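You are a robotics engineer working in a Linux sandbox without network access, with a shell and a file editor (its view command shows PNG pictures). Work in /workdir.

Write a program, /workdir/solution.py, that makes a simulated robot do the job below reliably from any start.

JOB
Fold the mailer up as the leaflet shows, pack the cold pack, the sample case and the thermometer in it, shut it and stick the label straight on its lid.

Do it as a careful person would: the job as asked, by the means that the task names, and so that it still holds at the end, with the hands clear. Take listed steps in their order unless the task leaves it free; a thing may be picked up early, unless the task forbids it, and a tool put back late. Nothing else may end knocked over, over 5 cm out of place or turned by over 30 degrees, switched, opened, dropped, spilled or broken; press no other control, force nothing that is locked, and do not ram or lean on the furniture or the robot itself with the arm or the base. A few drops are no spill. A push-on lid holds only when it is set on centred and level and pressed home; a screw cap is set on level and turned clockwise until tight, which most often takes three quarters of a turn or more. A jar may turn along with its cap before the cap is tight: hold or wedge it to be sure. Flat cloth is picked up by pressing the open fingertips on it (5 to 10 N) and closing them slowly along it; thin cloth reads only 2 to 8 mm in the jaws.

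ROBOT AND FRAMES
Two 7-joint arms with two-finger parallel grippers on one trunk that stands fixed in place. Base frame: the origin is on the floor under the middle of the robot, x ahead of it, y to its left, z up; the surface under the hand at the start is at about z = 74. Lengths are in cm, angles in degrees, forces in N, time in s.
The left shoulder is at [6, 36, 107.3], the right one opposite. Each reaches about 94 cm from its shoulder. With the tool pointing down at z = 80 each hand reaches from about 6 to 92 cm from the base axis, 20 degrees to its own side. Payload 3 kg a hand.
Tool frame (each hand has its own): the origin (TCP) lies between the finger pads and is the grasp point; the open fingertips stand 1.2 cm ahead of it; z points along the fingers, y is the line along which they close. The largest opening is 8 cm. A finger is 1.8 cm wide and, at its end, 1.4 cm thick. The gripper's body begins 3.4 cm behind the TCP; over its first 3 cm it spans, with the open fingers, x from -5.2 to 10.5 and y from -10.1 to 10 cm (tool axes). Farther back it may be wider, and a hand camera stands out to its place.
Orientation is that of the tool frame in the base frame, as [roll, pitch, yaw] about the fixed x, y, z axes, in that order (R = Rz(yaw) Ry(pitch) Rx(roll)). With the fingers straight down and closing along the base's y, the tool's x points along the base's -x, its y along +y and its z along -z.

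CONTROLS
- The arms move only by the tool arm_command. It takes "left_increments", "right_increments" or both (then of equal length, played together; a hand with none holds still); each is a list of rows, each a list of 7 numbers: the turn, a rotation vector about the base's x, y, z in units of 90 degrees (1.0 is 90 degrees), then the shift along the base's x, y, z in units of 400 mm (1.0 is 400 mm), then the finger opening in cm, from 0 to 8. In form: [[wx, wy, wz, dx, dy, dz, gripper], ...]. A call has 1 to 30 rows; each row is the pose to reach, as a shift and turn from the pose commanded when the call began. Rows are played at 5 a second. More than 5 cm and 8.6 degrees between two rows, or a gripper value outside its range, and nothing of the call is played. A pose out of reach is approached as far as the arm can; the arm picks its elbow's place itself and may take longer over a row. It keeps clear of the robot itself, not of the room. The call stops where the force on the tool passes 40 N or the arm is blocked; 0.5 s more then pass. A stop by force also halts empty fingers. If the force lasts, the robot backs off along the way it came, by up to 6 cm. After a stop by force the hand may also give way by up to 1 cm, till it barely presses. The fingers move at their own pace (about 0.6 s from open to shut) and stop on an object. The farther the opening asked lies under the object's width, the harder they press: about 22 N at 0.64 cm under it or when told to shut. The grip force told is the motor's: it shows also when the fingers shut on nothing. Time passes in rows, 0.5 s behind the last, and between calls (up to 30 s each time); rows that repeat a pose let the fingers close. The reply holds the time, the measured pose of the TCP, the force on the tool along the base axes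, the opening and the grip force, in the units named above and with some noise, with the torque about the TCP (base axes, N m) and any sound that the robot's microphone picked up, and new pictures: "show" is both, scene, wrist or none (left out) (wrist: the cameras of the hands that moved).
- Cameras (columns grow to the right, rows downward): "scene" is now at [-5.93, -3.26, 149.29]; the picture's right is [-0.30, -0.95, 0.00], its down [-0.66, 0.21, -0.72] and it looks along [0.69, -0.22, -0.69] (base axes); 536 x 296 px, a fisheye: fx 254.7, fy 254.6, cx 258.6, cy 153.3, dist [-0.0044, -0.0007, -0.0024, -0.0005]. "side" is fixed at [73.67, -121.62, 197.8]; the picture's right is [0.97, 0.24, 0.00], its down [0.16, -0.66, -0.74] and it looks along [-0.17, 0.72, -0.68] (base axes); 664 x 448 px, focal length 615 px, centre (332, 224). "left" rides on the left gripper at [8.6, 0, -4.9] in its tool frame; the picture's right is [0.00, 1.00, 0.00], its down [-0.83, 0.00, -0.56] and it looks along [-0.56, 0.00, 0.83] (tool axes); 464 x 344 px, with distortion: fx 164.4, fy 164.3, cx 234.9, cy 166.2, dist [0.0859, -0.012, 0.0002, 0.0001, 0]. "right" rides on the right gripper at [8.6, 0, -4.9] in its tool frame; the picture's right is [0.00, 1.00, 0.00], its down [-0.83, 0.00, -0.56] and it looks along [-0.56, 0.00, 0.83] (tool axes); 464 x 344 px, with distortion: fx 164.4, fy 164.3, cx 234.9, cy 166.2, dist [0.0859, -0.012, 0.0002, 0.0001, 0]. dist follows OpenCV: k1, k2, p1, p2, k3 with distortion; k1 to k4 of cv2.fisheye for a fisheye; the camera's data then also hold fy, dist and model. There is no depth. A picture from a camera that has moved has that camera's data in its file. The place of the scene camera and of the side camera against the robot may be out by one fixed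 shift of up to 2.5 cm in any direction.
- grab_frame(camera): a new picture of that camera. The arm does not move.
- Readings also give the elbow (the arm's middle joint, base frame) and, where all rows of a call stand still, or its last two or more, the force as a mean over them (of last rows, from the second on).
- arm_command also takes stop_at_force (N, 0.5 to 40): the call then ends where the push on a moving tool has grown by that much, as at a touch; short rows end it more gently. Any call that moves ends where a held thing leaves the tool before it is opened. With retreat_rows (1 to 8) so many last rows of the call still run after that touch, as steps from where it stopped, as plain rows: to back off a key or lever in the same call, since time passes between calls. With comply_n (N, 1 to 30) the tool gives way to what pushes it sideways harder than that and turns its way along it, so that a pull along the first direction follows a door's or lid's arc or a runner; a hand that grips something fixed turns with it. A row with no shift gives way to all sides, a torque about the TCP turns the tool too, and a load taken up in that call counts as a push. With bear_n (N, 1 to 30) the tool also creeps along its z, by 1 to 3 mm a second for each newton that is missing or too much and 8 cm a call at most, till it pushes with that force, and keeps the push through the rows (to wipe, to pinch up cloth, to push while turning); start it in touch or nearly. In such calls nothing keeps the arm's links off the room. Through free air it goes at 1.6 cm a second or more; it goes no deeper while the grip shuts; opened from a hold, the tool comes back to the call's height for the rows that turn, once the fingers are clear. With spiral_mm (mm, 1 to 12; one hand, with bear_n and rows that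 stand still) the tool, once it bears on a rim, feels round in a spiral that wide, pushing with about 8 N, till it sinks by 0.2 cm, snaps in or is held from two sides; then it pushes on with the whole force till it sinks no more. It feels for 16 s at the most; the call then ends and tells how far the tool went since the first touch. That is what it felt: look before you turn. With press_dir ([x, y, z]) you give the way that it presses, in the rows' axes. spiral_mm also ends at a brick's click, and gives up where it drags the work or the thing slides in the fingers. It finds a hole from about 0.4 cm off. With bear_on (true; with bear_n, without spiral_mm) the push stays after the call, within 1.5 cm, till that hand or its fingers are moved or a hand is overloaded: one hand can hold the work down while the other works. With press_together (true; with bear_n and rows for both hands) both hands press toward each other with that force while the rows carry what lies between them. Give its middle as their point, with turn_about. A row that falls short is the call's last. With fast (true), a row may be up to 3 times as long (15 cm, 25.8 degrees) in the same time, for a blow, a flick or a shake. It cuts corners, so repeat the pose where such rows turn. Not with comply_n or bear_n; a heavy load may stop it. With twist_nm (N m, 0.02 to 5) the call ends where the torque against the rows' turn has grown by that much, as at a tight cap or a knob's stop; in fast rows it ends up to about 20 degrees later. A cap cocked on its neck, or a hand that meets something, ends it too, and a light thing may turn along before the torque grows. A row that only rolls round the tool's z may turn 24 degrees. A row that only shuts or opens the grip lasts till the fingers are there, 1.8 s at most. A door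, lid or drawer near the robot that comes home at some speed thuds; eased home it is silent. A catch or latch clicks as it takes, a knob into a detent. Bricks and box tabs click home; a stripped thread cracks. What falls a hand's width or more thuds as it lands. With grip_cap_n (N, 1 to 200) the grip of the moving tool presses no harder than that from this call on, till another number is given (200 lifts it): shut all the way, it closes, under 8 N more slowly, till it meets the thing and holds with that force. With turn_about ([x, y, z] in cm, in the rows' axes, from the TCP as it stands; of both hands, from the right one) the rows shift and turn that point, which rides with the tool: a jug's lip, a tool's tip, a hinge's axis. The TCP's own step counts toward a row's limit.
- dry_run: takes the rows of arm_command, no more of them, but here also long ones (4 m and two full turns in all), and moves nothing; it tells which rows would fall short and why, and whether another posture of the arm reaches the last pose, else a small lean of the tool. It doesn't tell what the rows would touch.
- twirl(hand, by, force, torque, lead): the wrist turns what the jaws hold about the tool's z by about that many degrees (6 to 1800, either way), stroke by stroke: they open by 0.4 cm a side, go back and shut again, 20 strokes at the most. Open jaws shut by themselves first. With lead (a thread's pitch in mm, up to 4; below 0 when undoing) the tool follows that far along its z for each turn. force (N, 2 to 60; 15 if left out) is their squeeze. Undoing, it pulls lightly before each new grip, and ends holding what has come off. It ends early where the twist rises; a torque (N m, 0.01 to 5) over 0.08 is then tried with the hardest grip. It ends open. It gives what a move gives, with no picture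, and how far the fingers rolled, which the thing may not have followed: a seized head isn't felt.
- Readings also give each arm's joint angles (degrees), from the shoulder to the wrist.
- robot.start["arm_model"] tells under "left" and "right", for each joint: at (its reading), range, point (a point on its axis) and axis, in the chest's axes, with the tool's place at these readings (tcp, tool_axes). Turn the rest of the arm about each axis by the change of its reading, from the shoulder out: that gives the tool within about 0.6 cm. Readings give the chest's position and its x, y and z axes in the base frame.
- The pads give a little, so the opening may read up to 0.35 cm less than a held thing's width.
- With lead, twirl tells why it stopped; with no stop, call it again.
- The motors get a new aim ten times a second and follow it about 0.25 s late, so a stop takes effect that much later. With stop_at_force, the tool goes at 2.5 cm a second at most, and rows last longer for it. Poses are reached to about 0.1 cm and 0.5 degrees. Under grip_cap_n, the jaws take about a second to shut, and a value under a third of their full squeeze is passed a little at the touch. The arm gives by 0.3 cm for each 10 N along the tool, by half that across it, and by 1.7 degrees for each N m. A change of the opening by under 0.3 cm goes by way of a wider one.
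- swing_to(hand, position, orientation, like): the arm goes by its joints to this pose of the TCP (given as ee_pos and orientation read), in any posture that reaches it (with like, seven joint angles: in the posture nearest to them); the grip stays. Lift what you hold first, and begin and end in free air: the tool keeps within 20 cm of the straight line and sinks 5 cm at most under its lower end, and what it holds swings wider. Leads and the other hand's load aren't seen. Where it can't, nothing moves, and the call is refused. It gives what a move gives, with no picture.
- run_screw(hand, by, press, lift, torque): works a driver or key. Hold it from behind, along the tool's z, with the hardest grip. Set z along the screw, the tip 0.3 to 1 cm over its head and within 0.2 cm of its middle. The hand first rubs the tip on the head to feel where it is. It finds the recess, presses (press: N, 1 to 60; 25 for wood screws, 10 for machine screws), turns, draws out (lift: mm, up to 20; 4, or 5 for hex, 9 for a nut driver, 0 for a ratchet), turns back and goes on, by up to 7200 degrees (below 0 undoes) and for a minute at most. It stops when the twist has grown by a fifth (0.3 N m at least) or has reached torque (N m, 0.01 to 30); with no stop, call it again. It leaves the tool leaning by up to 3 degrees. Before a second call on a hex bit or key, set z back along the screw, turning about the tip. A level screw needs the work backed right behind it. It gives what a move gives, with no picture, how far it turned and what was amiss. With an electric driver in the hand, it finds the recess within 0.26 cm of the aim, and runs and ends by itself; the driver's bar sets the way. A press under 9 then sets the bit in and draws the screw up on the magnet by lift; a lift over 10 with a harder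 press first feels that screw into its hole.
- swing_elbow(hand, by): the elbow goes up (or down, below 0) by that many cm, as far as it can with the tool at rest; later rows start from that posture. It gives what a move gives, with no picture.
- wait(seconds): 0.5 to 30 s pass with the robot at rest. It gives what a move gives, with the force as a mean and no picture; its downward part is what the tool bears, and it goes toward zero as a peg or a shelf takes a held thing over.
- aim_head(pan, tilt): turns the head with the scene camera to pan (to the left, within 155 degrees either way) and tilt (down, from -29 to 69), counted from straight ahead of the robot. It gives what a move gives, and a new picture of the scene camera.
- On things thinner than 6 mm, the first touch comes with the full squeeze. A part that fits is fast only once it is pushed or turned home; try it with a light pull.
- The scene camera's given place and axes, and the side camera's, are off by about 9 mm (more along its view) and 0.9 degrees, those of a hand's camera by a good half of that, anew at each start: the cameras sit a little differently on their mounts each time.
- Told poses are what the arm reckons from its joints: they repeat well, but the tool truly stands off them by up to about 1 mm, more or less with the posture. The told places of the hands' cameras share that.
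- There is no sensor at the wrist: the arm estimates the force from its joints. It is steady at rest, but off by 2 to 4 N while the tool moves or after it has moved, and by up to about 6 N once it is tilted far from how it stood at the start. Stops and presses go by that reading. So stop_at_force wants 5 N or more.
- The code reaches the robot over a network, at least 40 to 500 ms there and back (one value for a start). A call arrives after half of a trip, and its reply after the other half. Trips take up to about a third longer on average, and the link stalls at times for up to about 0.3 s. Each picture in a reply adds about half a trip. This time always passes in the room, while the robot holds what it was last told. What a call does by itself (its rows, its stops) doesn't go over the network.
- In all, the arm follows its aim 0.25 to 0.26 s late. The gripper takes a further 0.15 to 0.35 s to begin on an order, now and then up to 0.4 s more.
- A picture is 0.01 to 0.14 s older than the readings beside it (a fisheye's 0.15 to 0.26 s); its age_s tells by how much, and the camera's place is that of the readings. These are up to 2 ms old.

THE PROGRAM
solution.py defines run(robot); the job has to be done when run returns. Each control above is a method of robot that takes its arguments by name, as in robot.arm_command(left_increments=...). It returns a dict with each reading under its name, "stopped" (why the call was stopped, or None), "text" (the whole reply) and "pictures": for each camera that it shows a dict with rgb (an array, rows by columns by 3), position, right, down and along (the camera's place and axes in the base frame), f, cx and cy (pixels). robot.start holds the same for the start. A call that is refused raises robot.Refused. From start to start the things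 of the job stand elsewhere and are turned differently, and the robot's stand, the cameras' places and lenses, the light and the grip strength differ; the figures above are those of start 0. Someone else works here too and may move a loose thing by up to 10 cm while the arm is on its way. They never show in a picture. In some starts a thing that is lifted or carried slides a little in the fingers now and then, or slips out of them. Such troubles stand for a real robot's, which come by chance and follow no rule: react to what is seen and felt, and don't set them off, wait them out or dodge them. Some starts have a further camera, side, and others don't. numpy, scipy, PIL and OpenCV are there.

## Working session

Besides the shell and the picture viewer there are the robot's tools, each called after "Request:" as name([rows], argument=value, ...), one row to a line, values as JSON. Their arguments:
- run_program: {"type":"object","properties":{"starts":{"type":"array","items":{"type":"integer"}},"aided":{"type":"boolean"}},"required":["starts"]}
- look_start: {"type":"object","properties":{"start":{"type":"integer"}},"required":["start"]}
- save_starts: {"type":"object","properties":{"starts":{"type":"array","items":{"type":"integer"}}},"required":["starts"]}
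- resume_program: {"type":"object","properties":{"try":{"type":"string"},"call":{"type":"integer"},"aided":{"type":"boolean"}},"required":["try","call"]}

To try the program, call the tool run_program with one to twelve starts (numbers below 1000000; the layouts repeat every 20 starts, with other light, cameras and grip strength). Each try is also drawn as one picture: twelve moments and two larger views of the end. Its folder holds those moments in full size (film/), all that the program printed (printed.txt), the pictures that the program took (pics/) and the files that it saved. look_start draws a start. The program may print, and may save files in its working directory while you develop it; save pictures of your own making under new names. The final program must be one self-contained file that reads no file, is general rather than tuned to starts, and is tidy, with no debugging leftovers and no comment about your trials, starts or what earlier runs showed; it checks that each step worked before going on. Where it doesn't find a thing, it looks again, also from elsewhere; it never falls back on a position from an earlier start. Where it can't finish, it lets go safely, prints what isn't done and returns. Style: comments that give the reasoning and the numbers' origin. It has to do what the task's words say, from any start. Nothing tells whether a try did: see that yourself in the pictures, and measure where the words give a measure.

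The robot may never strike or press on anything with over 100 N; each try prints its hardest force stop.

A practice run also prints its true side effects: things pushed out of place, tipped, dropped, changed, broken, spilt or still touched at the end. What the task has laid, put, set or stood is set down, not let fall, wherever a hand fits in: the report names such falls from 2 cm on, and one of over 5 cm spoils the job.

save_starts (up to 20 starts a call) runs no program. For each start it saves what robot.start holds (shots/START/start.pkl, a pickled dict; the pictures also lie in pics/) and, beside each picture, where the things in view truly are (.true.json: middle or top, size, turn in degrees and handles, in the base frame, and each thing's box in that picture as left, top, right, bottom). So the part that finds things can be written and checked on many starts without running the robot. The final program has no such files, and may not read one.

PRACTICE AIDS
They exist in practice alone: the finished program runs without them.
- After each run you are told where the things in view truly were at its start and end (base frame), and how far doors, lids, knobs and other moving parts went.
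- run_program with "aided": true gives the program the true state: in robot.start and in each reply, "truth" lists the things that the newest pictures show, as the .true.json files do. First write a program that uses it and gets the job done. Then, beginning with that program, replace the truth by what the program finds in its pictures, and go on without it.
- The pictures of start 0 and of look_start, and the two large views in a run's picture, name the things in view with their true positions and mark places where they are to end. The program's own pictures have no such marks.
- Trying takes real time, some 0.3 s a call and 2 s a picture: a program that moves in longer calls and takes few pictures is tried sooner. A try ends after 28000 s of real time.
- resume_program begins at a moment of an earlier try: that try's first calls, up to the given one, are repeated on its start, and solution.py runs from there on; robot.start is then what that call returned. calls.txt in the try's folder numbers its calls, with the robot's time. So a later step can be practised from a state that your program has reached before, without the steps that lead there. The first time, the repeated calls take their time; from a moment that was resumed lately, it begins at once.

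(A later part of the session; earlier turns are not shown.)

```bash
cd /workdir; cat src/p7_pack.py src/p8_run.py
```

```text
# ------------------------------------------------------------------ packing, shutting, labelling

# Per item: the fingertips' height over its foot when it is gripped; in the box its u, the hand's
# lean (which lifts the hand's body over the nearer side wall) and the fingertips' height.
STOWAGE = {'cold pack': (0.45, 4.6, 11, 1.9), 'sample case': (0.45, -4.6, -11, 1.9),
           'thermometer': (0.55, 0, 0, 2.55)}
HAND_RADIUS = 11.5


class Packer(Folder):
    """Packs the box and shuts it."""

    def __init__(self, rig):
        super().__init__(rig)
        self.picked_at = None   # where the left hand took up the item that it carries
        self.inside = None      # what the box looked like inside before that item

    def easiest(self, poses):
        """The easiest of some poses for the left hand, and its strain; nearness to the wall adds to it."""
        def strain(pose):
            gap = self.wall - (pose.tip + np.concatenate(hand_shape(0)) @ pose.R.T)[:, 1].max()
            way = self.gate(pose, 16), raised(pose, 6), pose
            return HARD * max(0, 1.5 - gap) + self.rig.posture('left', *way)[1]
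        return min(((pose, strain(pose)) for pose in poses), key=lambda option: option[1])

    def grasps(self, name):
        return [self.items[name].pose(STOWAGE[name][0] * Z, axes(camera), ITEMS[name][0] + 2.2)
                for camera in (90, -90)]

    def free_spot(self, name):
        """The nearest spot for an item that the left hand can reach and get its fingers round."""
        room = np.minimum(self.room_for(name), self.clearance())
        reach = np.linalg.norm((GRID - self.rig.arms['left'].shoulder)[..., :2], axis=-1)
        usable = (self.table_top(7) & (GRID_Y < self.wall - HAND_RADIUS - 1) & (GRID_Y > 18)
                  & (reach > 35) & (reach < 68))
        cost = (10 * np.maximum(0, np.hypot(*ITEMS[name][:2]) / 2 + 2 - room)
                + np.linalg.norm(GRID - self.items[name].origin, axis=-1))
        return GRID[usable][cost[usable].argmin()]

    def gate(self, pose, height):
        """The nearest pose at a height where the left hand can turn, off the wall and its shoulder."""
        return pose._replace(tip=BASE.point([max(pose.tip[0], 38), min(pose.tip[1], self.wall - 17), height]))

    def reach_item(self, name, hover):
        """Brings the left hand over an item and looks again; tells whether it still lies there."""
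        rig, item = self.rig, self.items[name]
        if rig.distance({'left': hover}) > 12:
            self.leave_table(16)
            rig.swing('left', self.gate(hover, 16), hover, raised(hover, -6))
        rig.move('left', hover._replace(grip=8), rest=2)
        if not self.spot_item(name, rig.look('left'), distance_to(GRID, item, footprint(name)) < 5):
            self.leave_table(16)
            self.find_item(name)
            return False
        return apart(item, self.items[name], 180) < 3

    def leave_table(self, height):
        if self.rig.aim['left'].tip[2] < TABLE_Z + height:
            self.rig.rise('left', 4)
            self.rig.move('left', self.gate(self.rig.aim['left'], height), step=2.5)

    def draw_out(self, name):
        """The hand can't stand upright over this item: draws it out under its leaning fingertips."""
        item, spot, (_, length, height) = self.items[name], self.free_spot(name), ITEMS[name]
        leading_end = np.clip(item.local(spot)[1], 2 - length / 2, length / 2 - 2)
        contact = item.point([0, leading_end, height + 0.4])
        pose, _ = self.easiest(Pose(contact + R @ (np.sign(R[2].round(2)) * [HALF_WIDTH, FINGER, 0]), R, 0)
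                               for R in (axes(-90, -55, 30), axes(-45, -25, 30), axes(0, 0, 30)))
        if self.reach_item(name, raised(pose, 6)):
            self.rig.press('left', pose._replace(tip=pose.tip + self.items[name].origin - item.origin), 4)
            self.rig.shift('left', spot - self.items[name].origin, step=0.3)
            self.rig.rise('left', 7)
            self.items[name] = Frame(*spot[:2], item.yaw)

    def pick(self, name):
        for _ in range(6):
            pose, strain = self.easiest(self.grasps(name))
            if strain > HARD / 2:
                self.draw_out(name)
            elif self.reach_item(name, raised(pose, 6)):
                pose, strain = self.easiest([min(self.grasps(name), key=lambda p: self.rig.distance({'left': p}))])
                if strain < HARD:
                    self.rig.move('left', raised(pose, 3), pose, step=1.5)
                    self.rig.grip('left', 0)
                    self.picked_at = pose
                    return self.feel_item(name)
        raise Failed(f'the hand does not get at the {name}')

    def feel_item(self, name):
        if abs(self.rig.opening('left') - ITEMS[name][0]) > 0.5:
            raise Failed(f'the {name} is not in the fingers')

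    def release(self, by):
        self.picked_at = None
        self.rig.grip('left', self.rig.opening('left') + by)

    def put_back(self):
        """Sets a carried item down where it came from."""
        rig, pose = self.rig, self.picked_at
        if pose and rig.opening('left') > 1:
            above = Pose(pose.tip + 3 * Z, pose.R, 0)
            if rig.distance({'left': above}) > 6:
                self.leave_table(12)
                rig.swing('left', self.gate(above, 12), above)
            rig.move('left', above)
            rig.touch('left', 3)
            self.release(1.5)
        self.picked_at = None

    def clearance(self):
        """How far each point of the grid is from where the mailer is, or is going to be folded."""
        if self.folds['right outer'] > 45:
            return distance_to(GRID, self.box, [rect(-19, 19, -7, 8)])   # with room for a hand's body
        place, room = self.box.place(), distance_to(GRID, self.box, [rect(-5, 5, -16, 0)])
        for step in ('back wall', 'left flap', 'right ears', 'left roll'):
            for place in [place] + self.way(place, step):
                room = np.minimum(room, distance_to(GRID, Frame(*place), FLAT if step == 'back wall' else FLAPS))
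        return room

    def make_way(self):
        """Sets aside the items that lie where the blank is going to be turned and folded."""
        room = self.clearance()
        for name in sorted(self.items, key=lambda name: -self.items[name].origin[1]):
            if room[distance_to(GRID, self.items[name], footprint(name)) < 0.5].min() < 1:
                self.pick(name)
                item, spot = self.items[name], self.free_spot(name)
                for by in (3 * Z, spot - item.origin, -2 * Z):   # just over the other items
                    self.rig.shift('left', by, step=1.5)
                self.feel_item(name)
                self.rig.touch('left', 0.95)
                self.release(1.6)
                self.items[name] = Frame(*spot[:2], item.yaw)
                self.leave_table(12)
        self.rig.home('left')

    def look_inside(self):
        """The tints at each square centimetre inside the box, always seen from the same place."""
        view = self.rig.look_at('left', self.box.point([0, 0, 2]), self.box.yaw - 90, 22, 34)
        spots = np.dstack(np.meshgrid(np.arange(-8.5, 9), np.arange(-5., 6), 2))
        return sample(view.tints(), view.project(self.box.point(spots)))

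    def in_box(self, name):
        """Whether the inside has changed over much of an item's area; glare spoils its own colour."""
        now = self.look_inside()
        changed = np.linalg.norm((now - self.inside) * [1, 1, 0.4], axis=-1) > 0.25
        if changed.sum() < 0.5 * np.prod(ITEMS[name][:2]):
            return False
        self.inside = now
        return True

    def pack(self, name):
        rig, (_, u, lean, z) = self.rig, STOWAGE[name]
        self.watch('right')
        if self.inside is None:
            self.inside = self.look_inside()
        if name in self.items or not self.in_box(name):   # one that slipped may have landed inside
            self.find_item(name)
            self.pick(name)
            del self.items[name]
            R = axes(-90, 180, lean)
            self.leave_table(12)
            for spot in ([-28, -4, 12], [u, -1, 10]):   # it turns at the first, clear of the lid's wing
                self.feel_item(name)
                box = self.approach('left', lambda box: box.pose(spot, R))
            self.feel_item(name)
            rig.move('left', box.pose([u, 0.4, 9], R), box.pose([u, 0.4, z + 2.4], R), step=1.5)
            rig.touch('left', 2.4, 8)
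            self.release(0.55)
            rig.draw_back('left', 9)
            rig.move('left', box.pose([-8, -6, 22], axes(-90), 8))
            if not self.in_box(name):
                raise Failed(f'the {name} is not in the box')

    def take_side(self, hand):
        if self.holder != hand:
            self.let_go()
            self.watch(hand)
            box = self.approach(hand, lambda box: side_pose(box, hand, 4, 7))
            self.rig.move(hand, side_pose(box, hand, 4, 4), side_pose(box, hand, 3))
            self.pinch(hand, side_pose(box, hand), 3 * CARD)
        self.carry(self.way(self.box.place(), 'box'))
        self.watch(OTHER[hand])

    def fold_wing(self, hand):
        """Pushes a wing round and pinches it nearly flat on the lid; it then stays square."""
        self.take_side(OTHER[hand])
        rig, box = self.rig, self.box
        aside = raised(wing_pose(box, hand, 0, -4, 3), 6)
        rig.swing(hand, aside._replace(tip=aside.tip - 7 * box.R[:, 1]))
        rig.move(hand, aside, wing_pose(box, hand, 0, 1.2, 3), wing_pose(box, hand, 0, 1.2))
        rig.move(hand, *[wing_pose(box, hand, a) for a in (15, 30, 50, 70, 90, 110, 130, 155)], step=0.6)
        rig.move(hand, lid_edge_pose(box, hand, 6.3, -0.45, 1.05), rest=3)
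        rig.move(hand, *[wing_pose(box, hand, a) for a in (155, 130, 110, 91)],
                 wing_pose(box, hand, 90, 0, 2), step=0.6)
        rig.move(hand, aside._replace(tip=aside.tip - 7 * box.R[:, 1]))
        self.folds[hand + ' wing'] = 90
        self.check(hand, **{hand + '_wing': 75})

    def fold_tuck(self):
        """Creases the tuck far enough for a finger to get behind it."""
        self.take_side('left')
        rig, box = self.rig, self.box
        rig.move('right', tuck_pinch_pose(box, 90, 0, 6, 9), tuck_pinch_pose(box, 90, 0, 6))
        if abs(rig.grip('right', 0) - CARD) > 0.2:
            raise Failed('the fingers have missed the tuck')
        rig.move('right', *[tuck_pinch_pose(box, *angles) for angles in
                            ((92, 15), (98, 35), (105, 55), (112, 72), (95, 35))], turn=4)
        rig.grip('right', 3)
        rig.draw_back('right', 6)
        self.folds['tuck'] = 32
        self.check('right', tuck=22)

    def shut_lid(self):
        """One finger on the tuck brings the lid down and steers the tuck in behind the front wall."""
        rig = self.rig
        if self.folds['lid'] < 15:
            self.take_side('right')
            self.let_go()
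        self.watch('left')
        box = self.approach('left', lambda box: box.pose([0, 9, 28], axes(180)))
        if self.crowding(box.place(), [rect(-11, 11, 0, 16)]) > 1.5:
            raise Failed('there is no room for a hand behind the box')

        def steer(*stages):   # a lid that is partly down already is taken from where it is
            rig.move('left', *[tuck_push_pose(box, min(lid, 95 - self.folds['lid']), max(tuck, self.folds['tuck']), *gap)
                               for lid, tuck, *gap in stages], step=0.6, turn=4)

        def backstop(u, v, z):   # the right hand keeps the box from sliding away under that push
            return box.pose([u, 7.55 + v, 5.3 + z], axes(90, 90, 28), 8)
        steer((95, 33, 1), (95, 38), (93, 52), (90, 68), (87, 86), (82, 97), (72, 106), (56, 110))
        rig.swing('right', backstop(26, 2, 14))
        rig.move('right', backstop(0, 2.5, 3), backstop(0, 1.5, 0))
        rig.move('right', backstop(0, 0, 0), step=0.5)
        steer((46, 112), (36, 112), (27, 112), (22, 109), (19, 105))
        # The tuck is in. The fingers go down before the wall, so that the hand's body shuts the lid.
        rig.move('left', *[box.pose([0, -10.2, z], rot(X, 5) @ axes(180, 180, lean))
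                           for z, lean in ((6.5, 20), (2.6, 0))], step=0.4, turn=3)
        rig.touch('left', 1.8, 12)
        rig.rise('left', 16)
        rig.move('right', backstop(0, 2.5, 3), backstop(26, 2, 14))
        self.folds.update(lid=90, tuck=89, back=90)
        self.check('left', lid=84, tuck=75)


# The label is held 1.5 cm from its free end, sloping down from the fingers: the least slope at
# which the hand's body clears the table.
PINCH, SLOPE = -3.25, 42


class Labeller(Packer):
    """Takes the label from its feeder to the lid."""

    def __init__(self, rig):
        super().__init__(rig)
        self.hold = None   # of the label in the right hand: its shift (u, v), and the hand's turn on it

    def label_pose(self, frame, v, z, grip=0):
        """The pose that brings the label's pinched spot to (v, z) over a frame, in line with it."""
        *shift, turn = self.hold
        return frame.pose([0, v, z] - rot(X, -SLOPE) @ [*shift, 0],
                          rot(X, 90 - SLOPE) @ axes(180 * (turn > 0), 0, turn), grip)

    def label_place(self):
        """As in the leaflet: upright on the lid, a little right of its middle."""
        return Frame(*self.box.point(1.5 * X)[:2], self.box.yaw, TABLE_Z + LID_TOP)

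    def peel_label(self):
        rig = self.rig
        rig.home('left')

        def astride(back, grip, up=0):
            return self.label_pose(self.label, -2.35 - back * cosd(SLOPE), back * sind(SLOPE) + up, grip)

        def strain(turn):   # the fingers come from a corner: the arm can't get straight before the feeder
            self.hold = (0, 0, turn)
            return abs(turn) + sum(rig.posture('right', self.label_pose(frame, PINCH, 1))[1]
                                   for frame in (self.label, self.label_place()))
        self.see_label()
        self.hold = (0, 0, min((45, -45, 60, -60), key=strain))
        rig.swing('right', astride(6, 5, 8))
        rig.move('right', astride(4, 5), astride(1.2, 5), step=1)
        rig.move('right', astride(1.2, 2.5, 0.2), rest=3)
        rig.move('right', astride(1.2, 0, 0.6), rest=3)
        rig.move('right', *[self.label_pose(self.label, *spot) for spot in
                            ((-3.25, 1.8), (-2.95, 2.8), (-2.45, 4.8), (-2.25, 7.8))], step=0.3)
        rig.rise('right', 18)

    def holds_label(self):
        return self.hold is not None and self.rig.opening('right') < 0.15

    def inspect(self, hover):
        """The left camera, from behind, measures the box's place and how the label sits in the hand."""
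        for azimuth, pitch, distance in ((15, 0, 36), (25, -10, 38), (5, 10, 38)):
            view = self.rig.look_at('left', hover.point(-3 * Z), azimuth, pitch, distance)
            held = hover.hinged(PINCH, -SLOPE)

            def draw(values):
                u, v, turn, droop = values
                corners = (block_shape(LABEL)[0] - PINCH * Y) @ (rot(X, -droop) @ rot(Z, turn)).T
                return [view.pixels([corners + [u, v + PINCH, 0]], held)]
            guesses = itertools.product((-1, 0, 1), (0, 1), range(-40, 41, 10), (0, 10))
            guess = max(guesses, key=lambda values: view.votes['paper'][
                fill(view.votes['paper'].shape, [draw(values)[0][0] / 2]) > 0].sum())
            off, share = fit_outline([view], 'paper', draw, guess, np.array([1, 0.5, 10, 5]), (5, 4, 3))
            if self.see_box(view) and share > 0.6:
                return off[:3]
        raise Failed('the label is not in sight in the fingers')

    def roll_label_on(self, frame):
        """The far end lands first, and the label bends as the fingers come down."""
        self.rig.move('right', self.label_pose(frame, -0.8, 9))
        self.rig.move('right', *[self.label_pose(frame, *spot) for spot in
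                                 ((-0.8, 6.3), (-1.95, 5), (-2.75, 3.6), (-3.1, 2.5), (-3.15, 1.8))], step=0.3)

    def leave_label(self, frame):
        self.rig.move('right', self.label_pose(frame, -2.75, 2.25, 1.2), rest=3)
        self.rig.move('right', self.label_pose(frame, -8, 2.25, 1.2), step=0.25)
        self.hold = None

    def lay_label(self):
        rig = self.rig
        if not self.holds_label():
            self.watch('left')
            self.peel_label()
        for _ in range(3):
            place = self.label_place()
            hover = Frame(*place.point(2.25 * Y)[:2], place.yaw, place.origin[2] + 10)
            rig.travel('right', self.label_pose(hover, PINCH, 0))
            u, v, turn = self.inspect(hover)
            self.hold = np.add(self.hold, (u, v, -turn))
            if apart(place, self.label_place()) < 1 and abs(turn) < 5:
                break
        place = self.label_place()
        self.roll_label_on(place)
        # The glue clings to the lower finger too, so the other hand pins the far end down first.
        rig.press('left', place.pose([0, 3.1, 1.2], axes(90, 90, 35), 1.5), 5)
        self.leave_label(place)
        rig.draw_back('right', 6)
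        rig.draw_back('left', 16)

    def press_label(self):
        rig = self.rig
        rig.rise('right', 16)
        rig.home('right')
        label = self.see_stuck_label()
        rig.travel('left', label.pose([0, 3.8, 6], axes(-90), 2))
        for v in (3.8, 1.9, 0, -1.9, -3.8):   # a fingertip's width at a time, toward the loose end
            rig.move('left', label.pose([0, v, 2.5], axes(-90), 2), label.pose([0, v, 0.6], axes(-90), 2))
            rig.touch('left', 1.5, 6)
            rig.rise('left', 9)
        self.see_stuck_label()

    def see_stuck_label(self):
        self.rig.rise('left', 18)
        self.check('left', lid=82)
        place = self.label_place()
        for turn, pitch in ((-90, 25), (-135, 10)):
            view = self.rig.look_at('left', place.origin, place.yaw + turn, pitch, 26)
            label, share = fit_block(view, 'paper', LABEL, place, 2)
            if share > 0.6 and abs(wrap(label.yaw - place.yaw, 180)) < 8 and apart(label, place, 180) < 4:
                return Frame(*label.origin[:2], place.yaw, place.origin[2])
        raise Failed('the label does not lie straight on the lid')

    def back_off(self):
        """Takes both hands off whatever they touch and parks them, as far as that can be done."""
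        rig = self.rig
        with suppress(Failed, rig.robot.Refused):
            self.put_back()
        for hand in sorted(HANDS, key=lambda hand: (hand == self.holder, -rig.pose(hand).tip[2])):
            with suppress(Failed, rig.robot.Refused):
                rig.sync(hand)
                if hand == self.holder:
                    self.let_go()
                elif rig.aim[hand].tip[2] < TABLE_Z + 22:
                    if rig.opening(hand) > 0.15:
                        rig.grip(hand, min(8, rig.opening(hand) + 3))
                    rig.draw_back(hand, 7)
                rig.rise(hand, 22)
                rig.home(hand)


def run(robot):
    job = Labeller(Rig(robot))
    todo = steps(job)
    while todo:
        name, step, *args = todo[0]
        for _ in range(TRIES):
            try:
                step(*args)
                break
            except (Failed, robot.Refused) as why:
                print(f'Could not {name}: {why}.')
                job.back_off()
        else:
            if job.holds_label():   # back onto the feeder with it
                with suppress(Failed, robot.Refused):
                    job.roll_label_on(job.label)
                    job.leave_label(job.label)
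                job.back_off()
            print('Not done: ' + ', '.join(name for name, *_ in todo) + '.')
            return
        del todo[0]


def steps(job):
    return [('find the things', job.survey),
            ('make room for the blank', job.make_way),
            ('fold the front wall', job.lift_front_wall),
            ('fold the back wall', job.fold_back_wall),
            ('fold the left ears', job.fold_left_ears),
            ('raise the left flap', job.raise_left_flap),
            ('bend the right ears', job.bend_right_ears),
            ('lock the left side', job.lock_left_side),
            ('fold the right ears', job.fold_right_ears),
            ('raise the right flap', job.raise_right_flap),
            ('lock the right side', job.lock_right_side),
            *[(f'pack the {name}', job.pack, name) for name in ITEMS],
            ('fold the right wing', job.fold_wing, 'right'),
            ('fold the tuck', job.fold_tuck),
            ('fold the left wing', job.fold_wing, 'left'),
            ('shut the lid', job.shut_lid),
            ('lay the label on', job.lay_label),
            ('press the label on', job.press_label),
            ('take the hands away', job.back_off)]
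```

```bash
cd /workdir; cat src/p2_vision.py src/p4_scene.py
```

```text
# -------------------------------------------------------------------------------------- seeing

CAMERA_AT = np.array([8.6, 0, -4.9])        # a hand camera in tool axes, from the task's text
CAMERA_ALONG = np.array([-0.56, 0, 0.83])


def ramp(x, zero, one):
    return np.clip((x - zero) / (one - zero), 0, 1)


def sample(image, pixels):
    pixels = pixels.astype(np.float32)
    return cv2.remap(image, pixels[..., 0], pixels[..., 1], cv2.INTER_LINEAR)


def fill(size, parts):
    """The mask that convex parts cover, each given by the pixels of its corners."""
    mask = np.zeros(size, np.uint8)
    for corners in parts:
        cv2.fillConvexPoly(mask, cv2.convexHull((corners * 8).astype(np.int32)), 1, shift=3)
    return mask


class View:
    """One hand-camera picture, undistorted, with the robot's own parts masked."""

    def __init__(self, picture, hand, rig):
        self.hand = hand
        self.focal = np.array([picture['f'], picture.get('fy', picture['f'])])
        self.centre = np.array([picture['cx'], picture['cy']])
        self.told = (np.array([picture[k] for k in ('right', 'down', 'along')]),
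                     np.array(picture['position'], float))
        self.set_mount(rig.mount[hand])
        matrix = np.vstack([np.c_[np.diag(self.focal), self.centre], Z])
        rgb = cv2.undistort(np.asarray(picture['rgb'], np.float32), matrix,
                            np.array(picture.get('dist', [0] * 5), float))
        self.rgb = cv2.GaussianBlur(rgb, (0, 0), 0.9)
        self.size = rgb.shape[:2]
        hidden = fill(self.size, self.pixels([p for p in rig.shape() if self.depth(p).min() > 1]))
        hidden |= rgb.max(2) == 0
        hidden[[0, -1]] = hidden[:, [0, -1]] = 1
        self.clear = 1 - cv2.dilate(hidden, np.ones((11, 11))).astype(np.float32)
        self.set_cast(rig.cast[hand])

    def set_mount(self, mount):
        """Corrects the told camera by a shift and a turn in its own axes."""
        R, position = self.told
        self.R = Rotation.from_rotvec(mount[3:], degrees=True).as_matrix() @ R
        self.position = position + mount[:3] @ R

    def tints(self):
        """log(red / green), log(green / blue) and log(green); the 6 calms the noise of the dark."""
        r, g, b = np.log(self.rgb + 6).transpose(2, 0, 1)
        return np.dstack([r - g, g - b, g])

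    def set_cast(self, cast):
        """Rates each pixel (0 to 1) for each material, by its tints against the table top's.

        Measured that way, whatever the light and camera: card (0.33, 0.15), white paper
        (0.17, -0.15), the cold pack (-0.33, -0.47) and the sample case (0.72, 0.7).
        """
        red, warm, light = (self.tints() - cast).astype(np.float32).transpose(2, 0, 1)
        orange = ramp(red, 0.48, 0.58) * ramp(warm, 0.2, 0.35)
        card = ramp(red, 0.1, 0.24) * ramp(red + 0.5 * warm, 0.14, 0.27) * (1 - orange)
        blue = ramp(red, -0.08, -0.2) * ramp(warm, -0.15, -0.3)
        grey = ramp(red, 0.05, 0.12) * ramp(warm, 0.02, -0.05) * (1 - card)
        dark = ramp(light, -0.7, -1.0) * (1 - card) * (1 - orange) * (1 - blue)
        burnt = ramp(self.rgb.min(2), 232, 244) * ramp(light, 0.1, 0.2)   # overexposed white has no tint
        table = ramp(red, 0.12, 0.05) * (1 - blue) * (1 - dark) * (1 - burnt)
        # The items are printed on and shiny, so their outlines are told by what they are not.
        item = cv2.morphologyEx(1 - table, cv2.MORPH_CLOSE, np.ones((3, 3)))
        item *= 1 - cv2.dilate(cv2.erode(card, np.ones((7, 7))), np.ones((11, 11)))
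        plain = item * (1 - blue) * (1 - orange)
        self.rating = {'card': card, 'table': table, 'item': item, 'cold pack': blue + 0.4 * plain - orange,
                       'sample case': orange + 0.4 * plain - blue, 'feeder': ramp(light, -0.3, -0.6),
                       'thermometer': plain * ramp(light, 0.4, -0.3) - blue - orange,
                       'paper': np.maximum(grey * ramp(light, -0.35, -0.05), burnt)}
        self.votes = {name: ((2 * rating - 1) * self.clear)[::2, ::2] for name, rating in self.rating.items()}

    def depth(self, points):
        return (points - self.position) @ self.R[2]

    def project(self, points):
        seen = (points - self.position) @ self.R.T
        return seen[..., :2] / np.maximum(seen[..., 2:], 1) * self.focal + self.centre

    def pixels(self, shape, frame=None):
        points = np.concatenate(shape)
        pixels = self.project(points if frame is None else frame.point(points))
        ends = list(itertools.accumulate(map(len, shape)))
        return [pixels[a:b] for a, b in zip([0] + ends, ends)]

    def cover(self, material, shape, frame):
        """How many more of the pixels that a shape would cover show the material than do not."""
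        votes = self.votes[material]
        return votes[fill(votes.shape, [p / 2 for p in self.pixels(shape, frame)]) > 0].sum()

    def outline(self, parts):
        """Points along the parts' joint outline: (corner, next corner, share of the way), normals."""
        corners = np.concatenate(parts)
        spots, first = [], 0
        for part in parts:
            hull = first + cv2.convexHull(part.astype(np.float32), returnPoints=False).ravel()
            first += len(part)
            for a, b in zip(hull, np.roll(hull, -1)):
                count = min(int(np.linalg.norm(corners[b] - corners[a]) / 3), 300)
                spots += [(a, b, (k + 0.5) / count) for k in range(count)]
        spots = np.reshape(spots, (-1, 3))
        along = corners[spots[:, 1].astype(int)] - corners[spots[:, 0].astype(int)]
        normals = along[:, ::-1] * [1, -1] / np.linalg.norm(along, axis=1, keepdims=True)
        if len(spots):
            across = on_outline(corners, spots)[:, None] + normals[:, None] * np.c_[[-3, 2, 4]]
            keep = ((sample(fill(self.size, parts), across[:, 1:]).max(1) == 0)
                    & (sample(self.clear, across).min(1) > 0.9))
            spots, normals = spots[keep], normals[keep]
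        return spots, normals

    def edges(self, points, normals, material, reach):
        """How far along each normal the material really ends (pixels), and where it does so."""
        steps = np.arange(-reach - 3, reach + 3.1, 0.5)
        across = points[:, None] + normals[:, None] * steps[:, None]
        rating, rgb = sample(self.rating[material], across), sample(self.rgb, across)
        drop = rating[:, :-12] - rating[:, 12:]
        if material == 'item':   # a shadow or the wall beside it rates the same, but has another colour
            contrast = np.linalg.norm(np.log((rgb[:, :-12] + 6) / (rgb[:, 12:] + 6)), axis=2)
            drop = np.maximum(drop, 0.6 * rating[:, :-12] * ramp(contrast, 0.1, 0.4))
        drop = drop * sample(self.clear, across)[:, 6:-6]
        slope = np.linalg.norm(rgb[:, 7:-5] - rgb[:, 5:-7], axis=2)
        steps = steps[6:-6]
        score = np.maximum(drop, 0) ** 2 * slope
        best = np.argmax(np.sqrt(score) * (1 - 0.5 * (steps / reach) ** 2), 1)
        weight = score ** 2 * (np.abs(steps - steps[best, None]) <= 1.5) + 1e-9
        return weight @ steps / weight.sum(1), drop[np.arange(len(best)), best] > 0.4


def on_outline(corners, spots):
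    a, b = corners[spots[:, 0].astype(int)], corners[spots[:, 1].astype(int)]
    return a + spots[:, 2:] * (b - a)


def fit_outline(views, material, draw, guess, spread, reaches=(9, 6, 4, 3)):
    """Adjusts numbers till the outlines that draw() makes of them lie on the pictures' edges.

    spread tells how far each number may be off its guess. Returns the numbers, and the share of
    the outline that lies within 2 pixels of an edge.
    """
    values = guess = np.array(guess, float)
    share = 0
    for reach in reaches:
        matches, total = [], 0
        for k, (view, parts) in enumerate(zip(views, draw(values))):
            spots, normals = view.outline(parts)
            total += len(spots)
            if len(spots):
                points = on_outline(np.concatenate(parts), spots)
                offset, found = view.edges(points, normals, material, reach)
                matches.append((k, spots[found], normals[found],
                                ((points * normals).sum(1) + offset)[found]))
        if sum(len(match[1]) for match in matches) < 8:
            return guess, 0

        def misses(values):
            corners = [np.concatenate(parts) for parts in draw(values)]
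            return np.concatenate([(on_outline(corners[k], spots) * normals).sum(1) - edge
                                   for k, spots, normals, edge in matches])

        def cost(values):   # Cauchy's loss on the edges, since some of them are false ones
            miss, scale = misses(values), reach / 3
            return np.r_[np.sign(miss) * scale * np.sqrt(np.log1p((miss / scale) ** 2)),
                         2 * (values - guess) / spread]
        values = least_squares(cost, values, x_scale=spread, max_nfev=12).x
        share = np.sum(np.abs(misses(values)) < 2) / total
    return values, share


def search(view, material, shape, places, z=TABLE_Z, step=2.0):
    """The (x, y, yaw) at which a shape covers most of its material, starting from some places."""
    def score(place):
        return view.cover(material, shape, Frame(*place, z))

    def climb(place):
        for size in (step, step / 2, step / 4):
            for _ in range(10):
                best = max((place + np.multiply(move, size) for move in
                            itertools.product((0, -1, 1), (0, -1, 1), (0, -4, 4))), key=score)
                if np.array_equal(best, place):
                    break
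                place = best
        return place
    return max(map(climb, sorted(map(np.array, places), key=score)[-3:]), key=score)


def around(place, reach, step, turns):
    shifts = np.arange(-reach, reach + 0.01, step)
    return [place + np.array(move) for move in itertools.product(shifts, shifts, turns)]



# ------------------------------------------------------------------------------- what is where

GRID = np.stack(np.meshgrid(np.arange(10., 95), np.arange(-60., 65), TABLE_Z, indexing='ij'), -1)[:, :, 0]
GRID_X, GRID_Y = GRID[..., 0], GRID[..., 1]
WORK_PLACE = np.array([48, -3, -90])   # both arms reach the mailer well here, with its front to them

# What the card and the hands sweep in each step (mailer's frame), from their sizes and poses.
FLAPS = [rect(-23.5, 23.5, -6.4, 6.4), rect(-16, 16, -9, 17)]
FLAT = [rect(-23.5, 23.5, -6.4, 6.4), rect(-16, 16, -12.7, 23), rect(-9, 9, 23, 31)]
ROOM = {'front wall': [rect(-4, 4, -20.5, 0)],
        'back wall': FLAT + [rect(-23.5, 23.5, 0, 14)],
        'left flap': FLAPS + [rect(-43, 0, -8, 4)],
        'right ears': FLAPS + [rect(0, 29, -17, 0), rect(0, 32, 0, 20)],
        'left roll': FLAPS + [rect(-42, 27, -6, 6)],
        'right flap': [rect(0, 30, -13, 17), rect(0, 36, -9, 5)],
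        'box': [rect(-47, 14, -8, 17)]}


def from_above(views, material, height=0):
    """A material's mean rating at each centimetre of a level plane."""
    total, count = 0, 0.1
    for view in views:
        pixels = view.project(GRID + height * Z)
        total = total + sample(view.rating[material] * view.clear, pixels)
        count = count + sample(view.clear, pixels)
    return total / count


def peak(image, width):
    """Where a grid's mean over a square of this width stands out most, and that mean."""
    mean, surround = (cv2.blur(image.astype(np.float32), (k, k)).ravel() for k in (width, width + 10))
    best = np.argmax(mean - surround / 2)
    return GRID.reshape(-1, 3)[best] * [1, 1, 0], mean[best]


def distance_to(points, frame, rects):
    """How far each point lies outside some rectangles, seen from above; below 0 inside one."""
    local, rects = frame.local(points)[..., None, :2], np.array(rects)
    outside = np.maximum(rects[:, 0] - local, local - rects[:, 2])
    return (np.linalg.norm(np.maximum(outside, 0), axis=-1) + np.minimum(outside.max(-1), 0)).min(-1)


def footprint(name):
    return [block_shape(ITEMS[name])[0][:4, :2]]


def apart(a, b, period=360):
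    """How much two frames differ; 5 degrees count as 1 cm."""
    return np.linalg.norm(a.origin - b.origin) + abs(wrap(a.yaw - b.yaw, period)) / 5


def facing(yaw):
    """The mailer's yaw, counted so that a half turn takes its front round by the left."""
    return wrap(yaw + 130) - 130


def best_match(inside, round_it, rects):
    """Where on the grid rectangles cover most of one rating and have least of another round them."""
    near, matches = GRID[:17, :17] - GRID[8, 8] * [1, 1, 0], []
    for yaw in range(-90, 90, 10):
        gap = distance_to(near, Frame(0, 0, yaw), rects)
        core, ring = ramp(gap, 0.5, -0.5), ramp(abs(gap - 1.5), 1, 0)
        score = cv2.filter2D(inside, -1, core / core.sum()) - cv2.filter2D(round_it, -1, ring / ring.sum())
        matches.append((Frame(*GRID.reshape(-1, 3)[score.argmax(), :2], yaw), score.max()))
    return max(matches, key=lambda match: match[1])


def fit_block(view, material, size, frame, reach=0):
    """The frame of a block that lies within reach of where it is expected, and how well it fits."""
    shape, place, z = block_shape(size), frame.place(), frame.origin[2]
    if reach:
        place = search(view, material, shape, around(place, reach, 2, range(-90, 90, 30)), z, 1)
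    centimetre = np.clip(view.focal[0] / view.depth(frame.origin), 5, 12).round()
    place, share = fit_outline([view], material, lambda place: [view.pixels(shape, Frame(*place, z))],
                               place, np.array([1, 1, 10]), (centimetre, centimetre, 4, 3))
    return Frame(*place, z), share


class Scene:
    """What the pictures have shown of the table and the things on it."""

    def __init__(self, rig):
        self.rig = rig
        self.edge = self.leaflet = None   # x of the table's front edge and of the leaflet's foot
        self.wall = self.leaflet_end = None   # y of the room's wall and of the leaflet's left end
        self.box = self.label = None
        self.folds = {name: 0.0 for name in PANELS if name != 'floor'}
        self.items = {}                   # those that still lie on the table

    def calibrate(self, hand):
        """Finds the flat blank, and from four sights of it how the camera sits on its mount."""
        rig, s, blank = self.rig, SIGN[hand], mailer_shape({})
        overview = rig.look_at(hand, BASE.point([48, -10 * s, 0]), 180, 30, 48)
        tints = sample(overview.tints(), overview.project(GRID))[(abs(GRID_X - 52) < 13) & (abs(GRID_Y) < 40)]
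        green = (abs(tints[:, 0] + 0.085) < 0.165) & (tints[:, 1] > -0.1)
        if not green.any():
            raise Failed('the table top is not in sight')
        rig.cast[hand] = np.median(tints[green], 0)
        overview.set_cast(rig.cast[hand])
        place = search(overview, 'card', blank, around([45, 0, 0], 15, 5, range(0, 360, 20)))
        views = [overview] + [rig.look_at(hand, Frame(*place).point(6 * Y), 180 + s * turn, pitch, 35)
                              for turn, pitch in ((-40, 10), (90, 15), (160, 5))]
        rig.home(hand)

        def draw(values):
            for view in views:
                view.set_mount(values[3:])
            return [view.pixels(blank, Frame(*values[:3])) for view in views]
        spread = np.array([3, 3, 5, 0.5, 0.5, 0.5, 0.6, 0.6, 0.6])   # the mount's is in the task's text
        values, share = fit_outline(views, 'card', draw, np.r_[place, np.zeros(6)], spread, (12, 9, 6, 4, 3))
        if share < 0.8:
            raise Failed('the flat mailer is not clearly in sight')
        self.box, rig.mount[hand] = Frame(*values[:3]), values[3:]
        return views

    def survey(self):
        for hand in HANDS:
            self.rig.home(hand)
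        views = self.calibrate('right') + self.calibrate('left')
        views.append(self.rig.look_at('left', BASE.point([46, 30, 0]), 180, 30, 42))
        top = (from_above(views, 'table') > 0.5).astype(np.uint8)
        top = cv2.morphologyEx(top, cv2.MORPH_OPEN, np.ones((5, 5))) > 0
        self.edge = np.quantile(np.where(top, GRID_X, 99).min(0)[top.any(0)], 0.3) - 0.5
        self.wall = np.median(np.where(top, GRID_Y, -99).max(1)[top.any(1)]) + 0.5
        paper = (from_above(views, 'item') > 0.4) & (GRID_X > self.edge + 40)
        self.leaflet = np.quantile(np.where(paper, GRID_X, 99).min(0)[abs(GRID_Y[0]) < 13], 0.3) - 0.5
        past_foot = (abs(GRID_X - self.leaflet - 4) < 2) & (GRID_Y > 0)
        self.leaflet_end = np.where(top & past_foot, GRID_Y, self.wall).min()
        for name in ITEMS:
            if not self.spot_item(name, views[-1]):
                self.find_item(name)
        self.find_label(views)
        for hand in HANDS:
            self.rig.home(hand)

    def table_top(self, margin):
        """The grid's part that is this far from the table's edge, the wall and the leaflet."""
        beside = (GRID_Y > self.leaflet_end + margin) & (GRID_X < self.leaflet + 12 - margin)
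        return ((GRID_X > self.edge + margin) & (GRID_Y < self.wall - margin)
                & (beside | (GRID_X < self.leaflet - margin)))

    def spot_item(self, name, view, where=True):
        """Tells whether a picture shows an item on some part of the table, and notes its place."""
        where &= self.table_top(0.5) & (GRID_Y > self.box.origin[1] - 14)
        where &= distance_to(GRID, self.box, [FLOOR]) > 0
        own, any_item = (from_above([view], kind, ITEMS[name][2] - 0.5) * where for kind in (name, 'item'))
        frame, score = best_match(own * (self.room_for(name) > 0), any_item, footprint(name))
        frame, share = fit_block(view, 'item', ITEMS[name], frame)
        found = score > 0.33 and share > 0.55
        if found:
            self.items[name] = frame
        return found

    def room_for(self, name):
        """How far each point of the grid is from the other items."""
        return np.min([distance_to(GRID, frame, footprint(other))
                       for other, frame in self.items.items() if other != name] or [99], 0)

    def find_item(self, name):
        """Looks for an item from one place after another: glare or the fingers may hide it."""
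        for spot in ((46, 30), (60, 38), (44, 16), (64, 22), (46, 0)):
            if self.spot_item(name, self.rig.look_at('left', BASE.point([*spot, 0]), 180, 30, 38)):
                return
        raise Failed(f'the {name} is not in sight')

    def find_label(self, views):
        """The label is the white patch over the dark feeder; its free end points away from that."""
        feeder = from_above(views, 'feeder') * (GRID_X > self.edge + 2) * (abs(GRID_Y + 32) < 20)
        place, _ = peak(feeder, 11)
        near = np.hypot(GRID_X - place[0], GRID_Y - place[1]) < 13
        place, _ = peak(from_above(views, 'paper', LABEL_Z - TABLE_Z) * near, 7)
        self.label = Frame(*place, LABEL_Z)
        view = self.see_label()
        turned = Frame(*self.label.place() + [0, 0, 180], LABEL_Z)
        self.label = max(self.label, turned, key=lambda frame: view.cover('feeder', [slab(FEEDER, 0)], frame))

    def see_label(self):
        for azimuth, pitch, distance in ((180, 30, 24), (225, 15, 28), (150, 10, 32)):
            view = self.rig.look_at('right', self.label.origin, azimuth, pitch, distance)
            frame, share = fit_block(view, 'paper', LABEL, self.label, 4)
            if share > 0.7:
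                self.label = frame
                return view
        raise Failed('the label is not in sight on its feeder')

    def fit_box(self, view, place, unsure):
        """Fits the mailer's place and all its folds; the unsure ones may be far off."""
        folds = dict(self.folds)
        for name in unsure:
            folds[name] += max(range(-120, 21, 10), key=lambda by: view.cover(
                'card', mailer_shape({**folds, name: folds[name] + by}), Frame(*place)) - 0.3 * abs(by)
                if folds[name] + by > -10 else -np.inf)

        def draw(values):
            return [view.pixels(mailer_shape(dict(zip(folds, values[3:]))), Frame(*values[:3]))]
        spread = np.array([1, 1, 3] + [10 if name in unsure else 3 for name in folds])
        return fit_outline([view], 'card', draw, [*place, *folds.values()], spread)

    def see_box(self, view, *unsure):
        fits = [self.fit_box(view, self.box.place(), unsure)]
        if fits[0][1] < 0.92:   # someone may have moved it, or creases may have sprung back
            moved = search(view, 'card', mailer_shape(self.folds), around(self.box.place(), 10, 5, (-25, 0, 25)))
            creased = [name for name in self.folds if name in unsure or self.folds[name] > 20]
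            fits += [self.fit_box(view, *guess) for guess in
                     ((moved, unsure), (self.box.place(), 2 * creased), (moved, 2 * creased))]
        best = max(share for _, share in fits)
        if best > 0.85:   # the earlier fits assume less, so they go first if they are about as good
            values = next(values for values, share in fits if share > best - 0.02)
            self.box, self.folds = Frame(*values[:3]), dict(zip(self.folds, values[3:]))
        return best > 0.85

    def crowding(self, place, rects):
        """By how much the rectangles would come nearer than 1.5 cm to what stands on the table."""
        frame = Frame(*place)
        corners = frame.point(slab(np.concatenate(rects), 0))
        rim = np.concatenate([np.linspace(a, b, 5) for a, b in zip(FEEDER, np.roll(FEEDER, 1, 0))])
        gaps = [distance_to(self.label.point(slab(rim, 0)), frame, rects).min(),
                self.leaflet - corners[:, 0].max(), self.wall - corners[:, 1].max(),
                frame.point(3 * Y)[0] - self.edge - 10]   # its weight stays well on the table
        return np.maximum(0, 1.5 - np.array(gaps)).sum()

    def roomy(self, place, rects, reach):
        return min(around(place, reach, 1, [0]),
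                   key=lambda near: 20 * self.crowding(near, rects) + np.linalg.norm((near - place) * [2, 1, 0]))

    def way(self, start, step):
        """Places that lead the mailer to one with room for a step; none if it has room already."""
        start = np.r_[start[:2], facing(start[2])]
        goal = self.roomy(WORK_PLACE, ROOM[step], 22)
        if self.crowding(start, ROOM[step]) < 0.5 and np.all(abs(start - goal) < [4, 5, 5]):
            return []
        places = [start]
        for left in range(int(np.max(abs(goal - start) / [3, 3, 8])) + 1, 1, -1):
            places.append(self.roomy(places[-1] + (goal - places[-1]) / left,
                                     FLAT if step == 'back wall' else FLAPS, 6 * (step != 'box')))
        return places[1:] + [goal]
```

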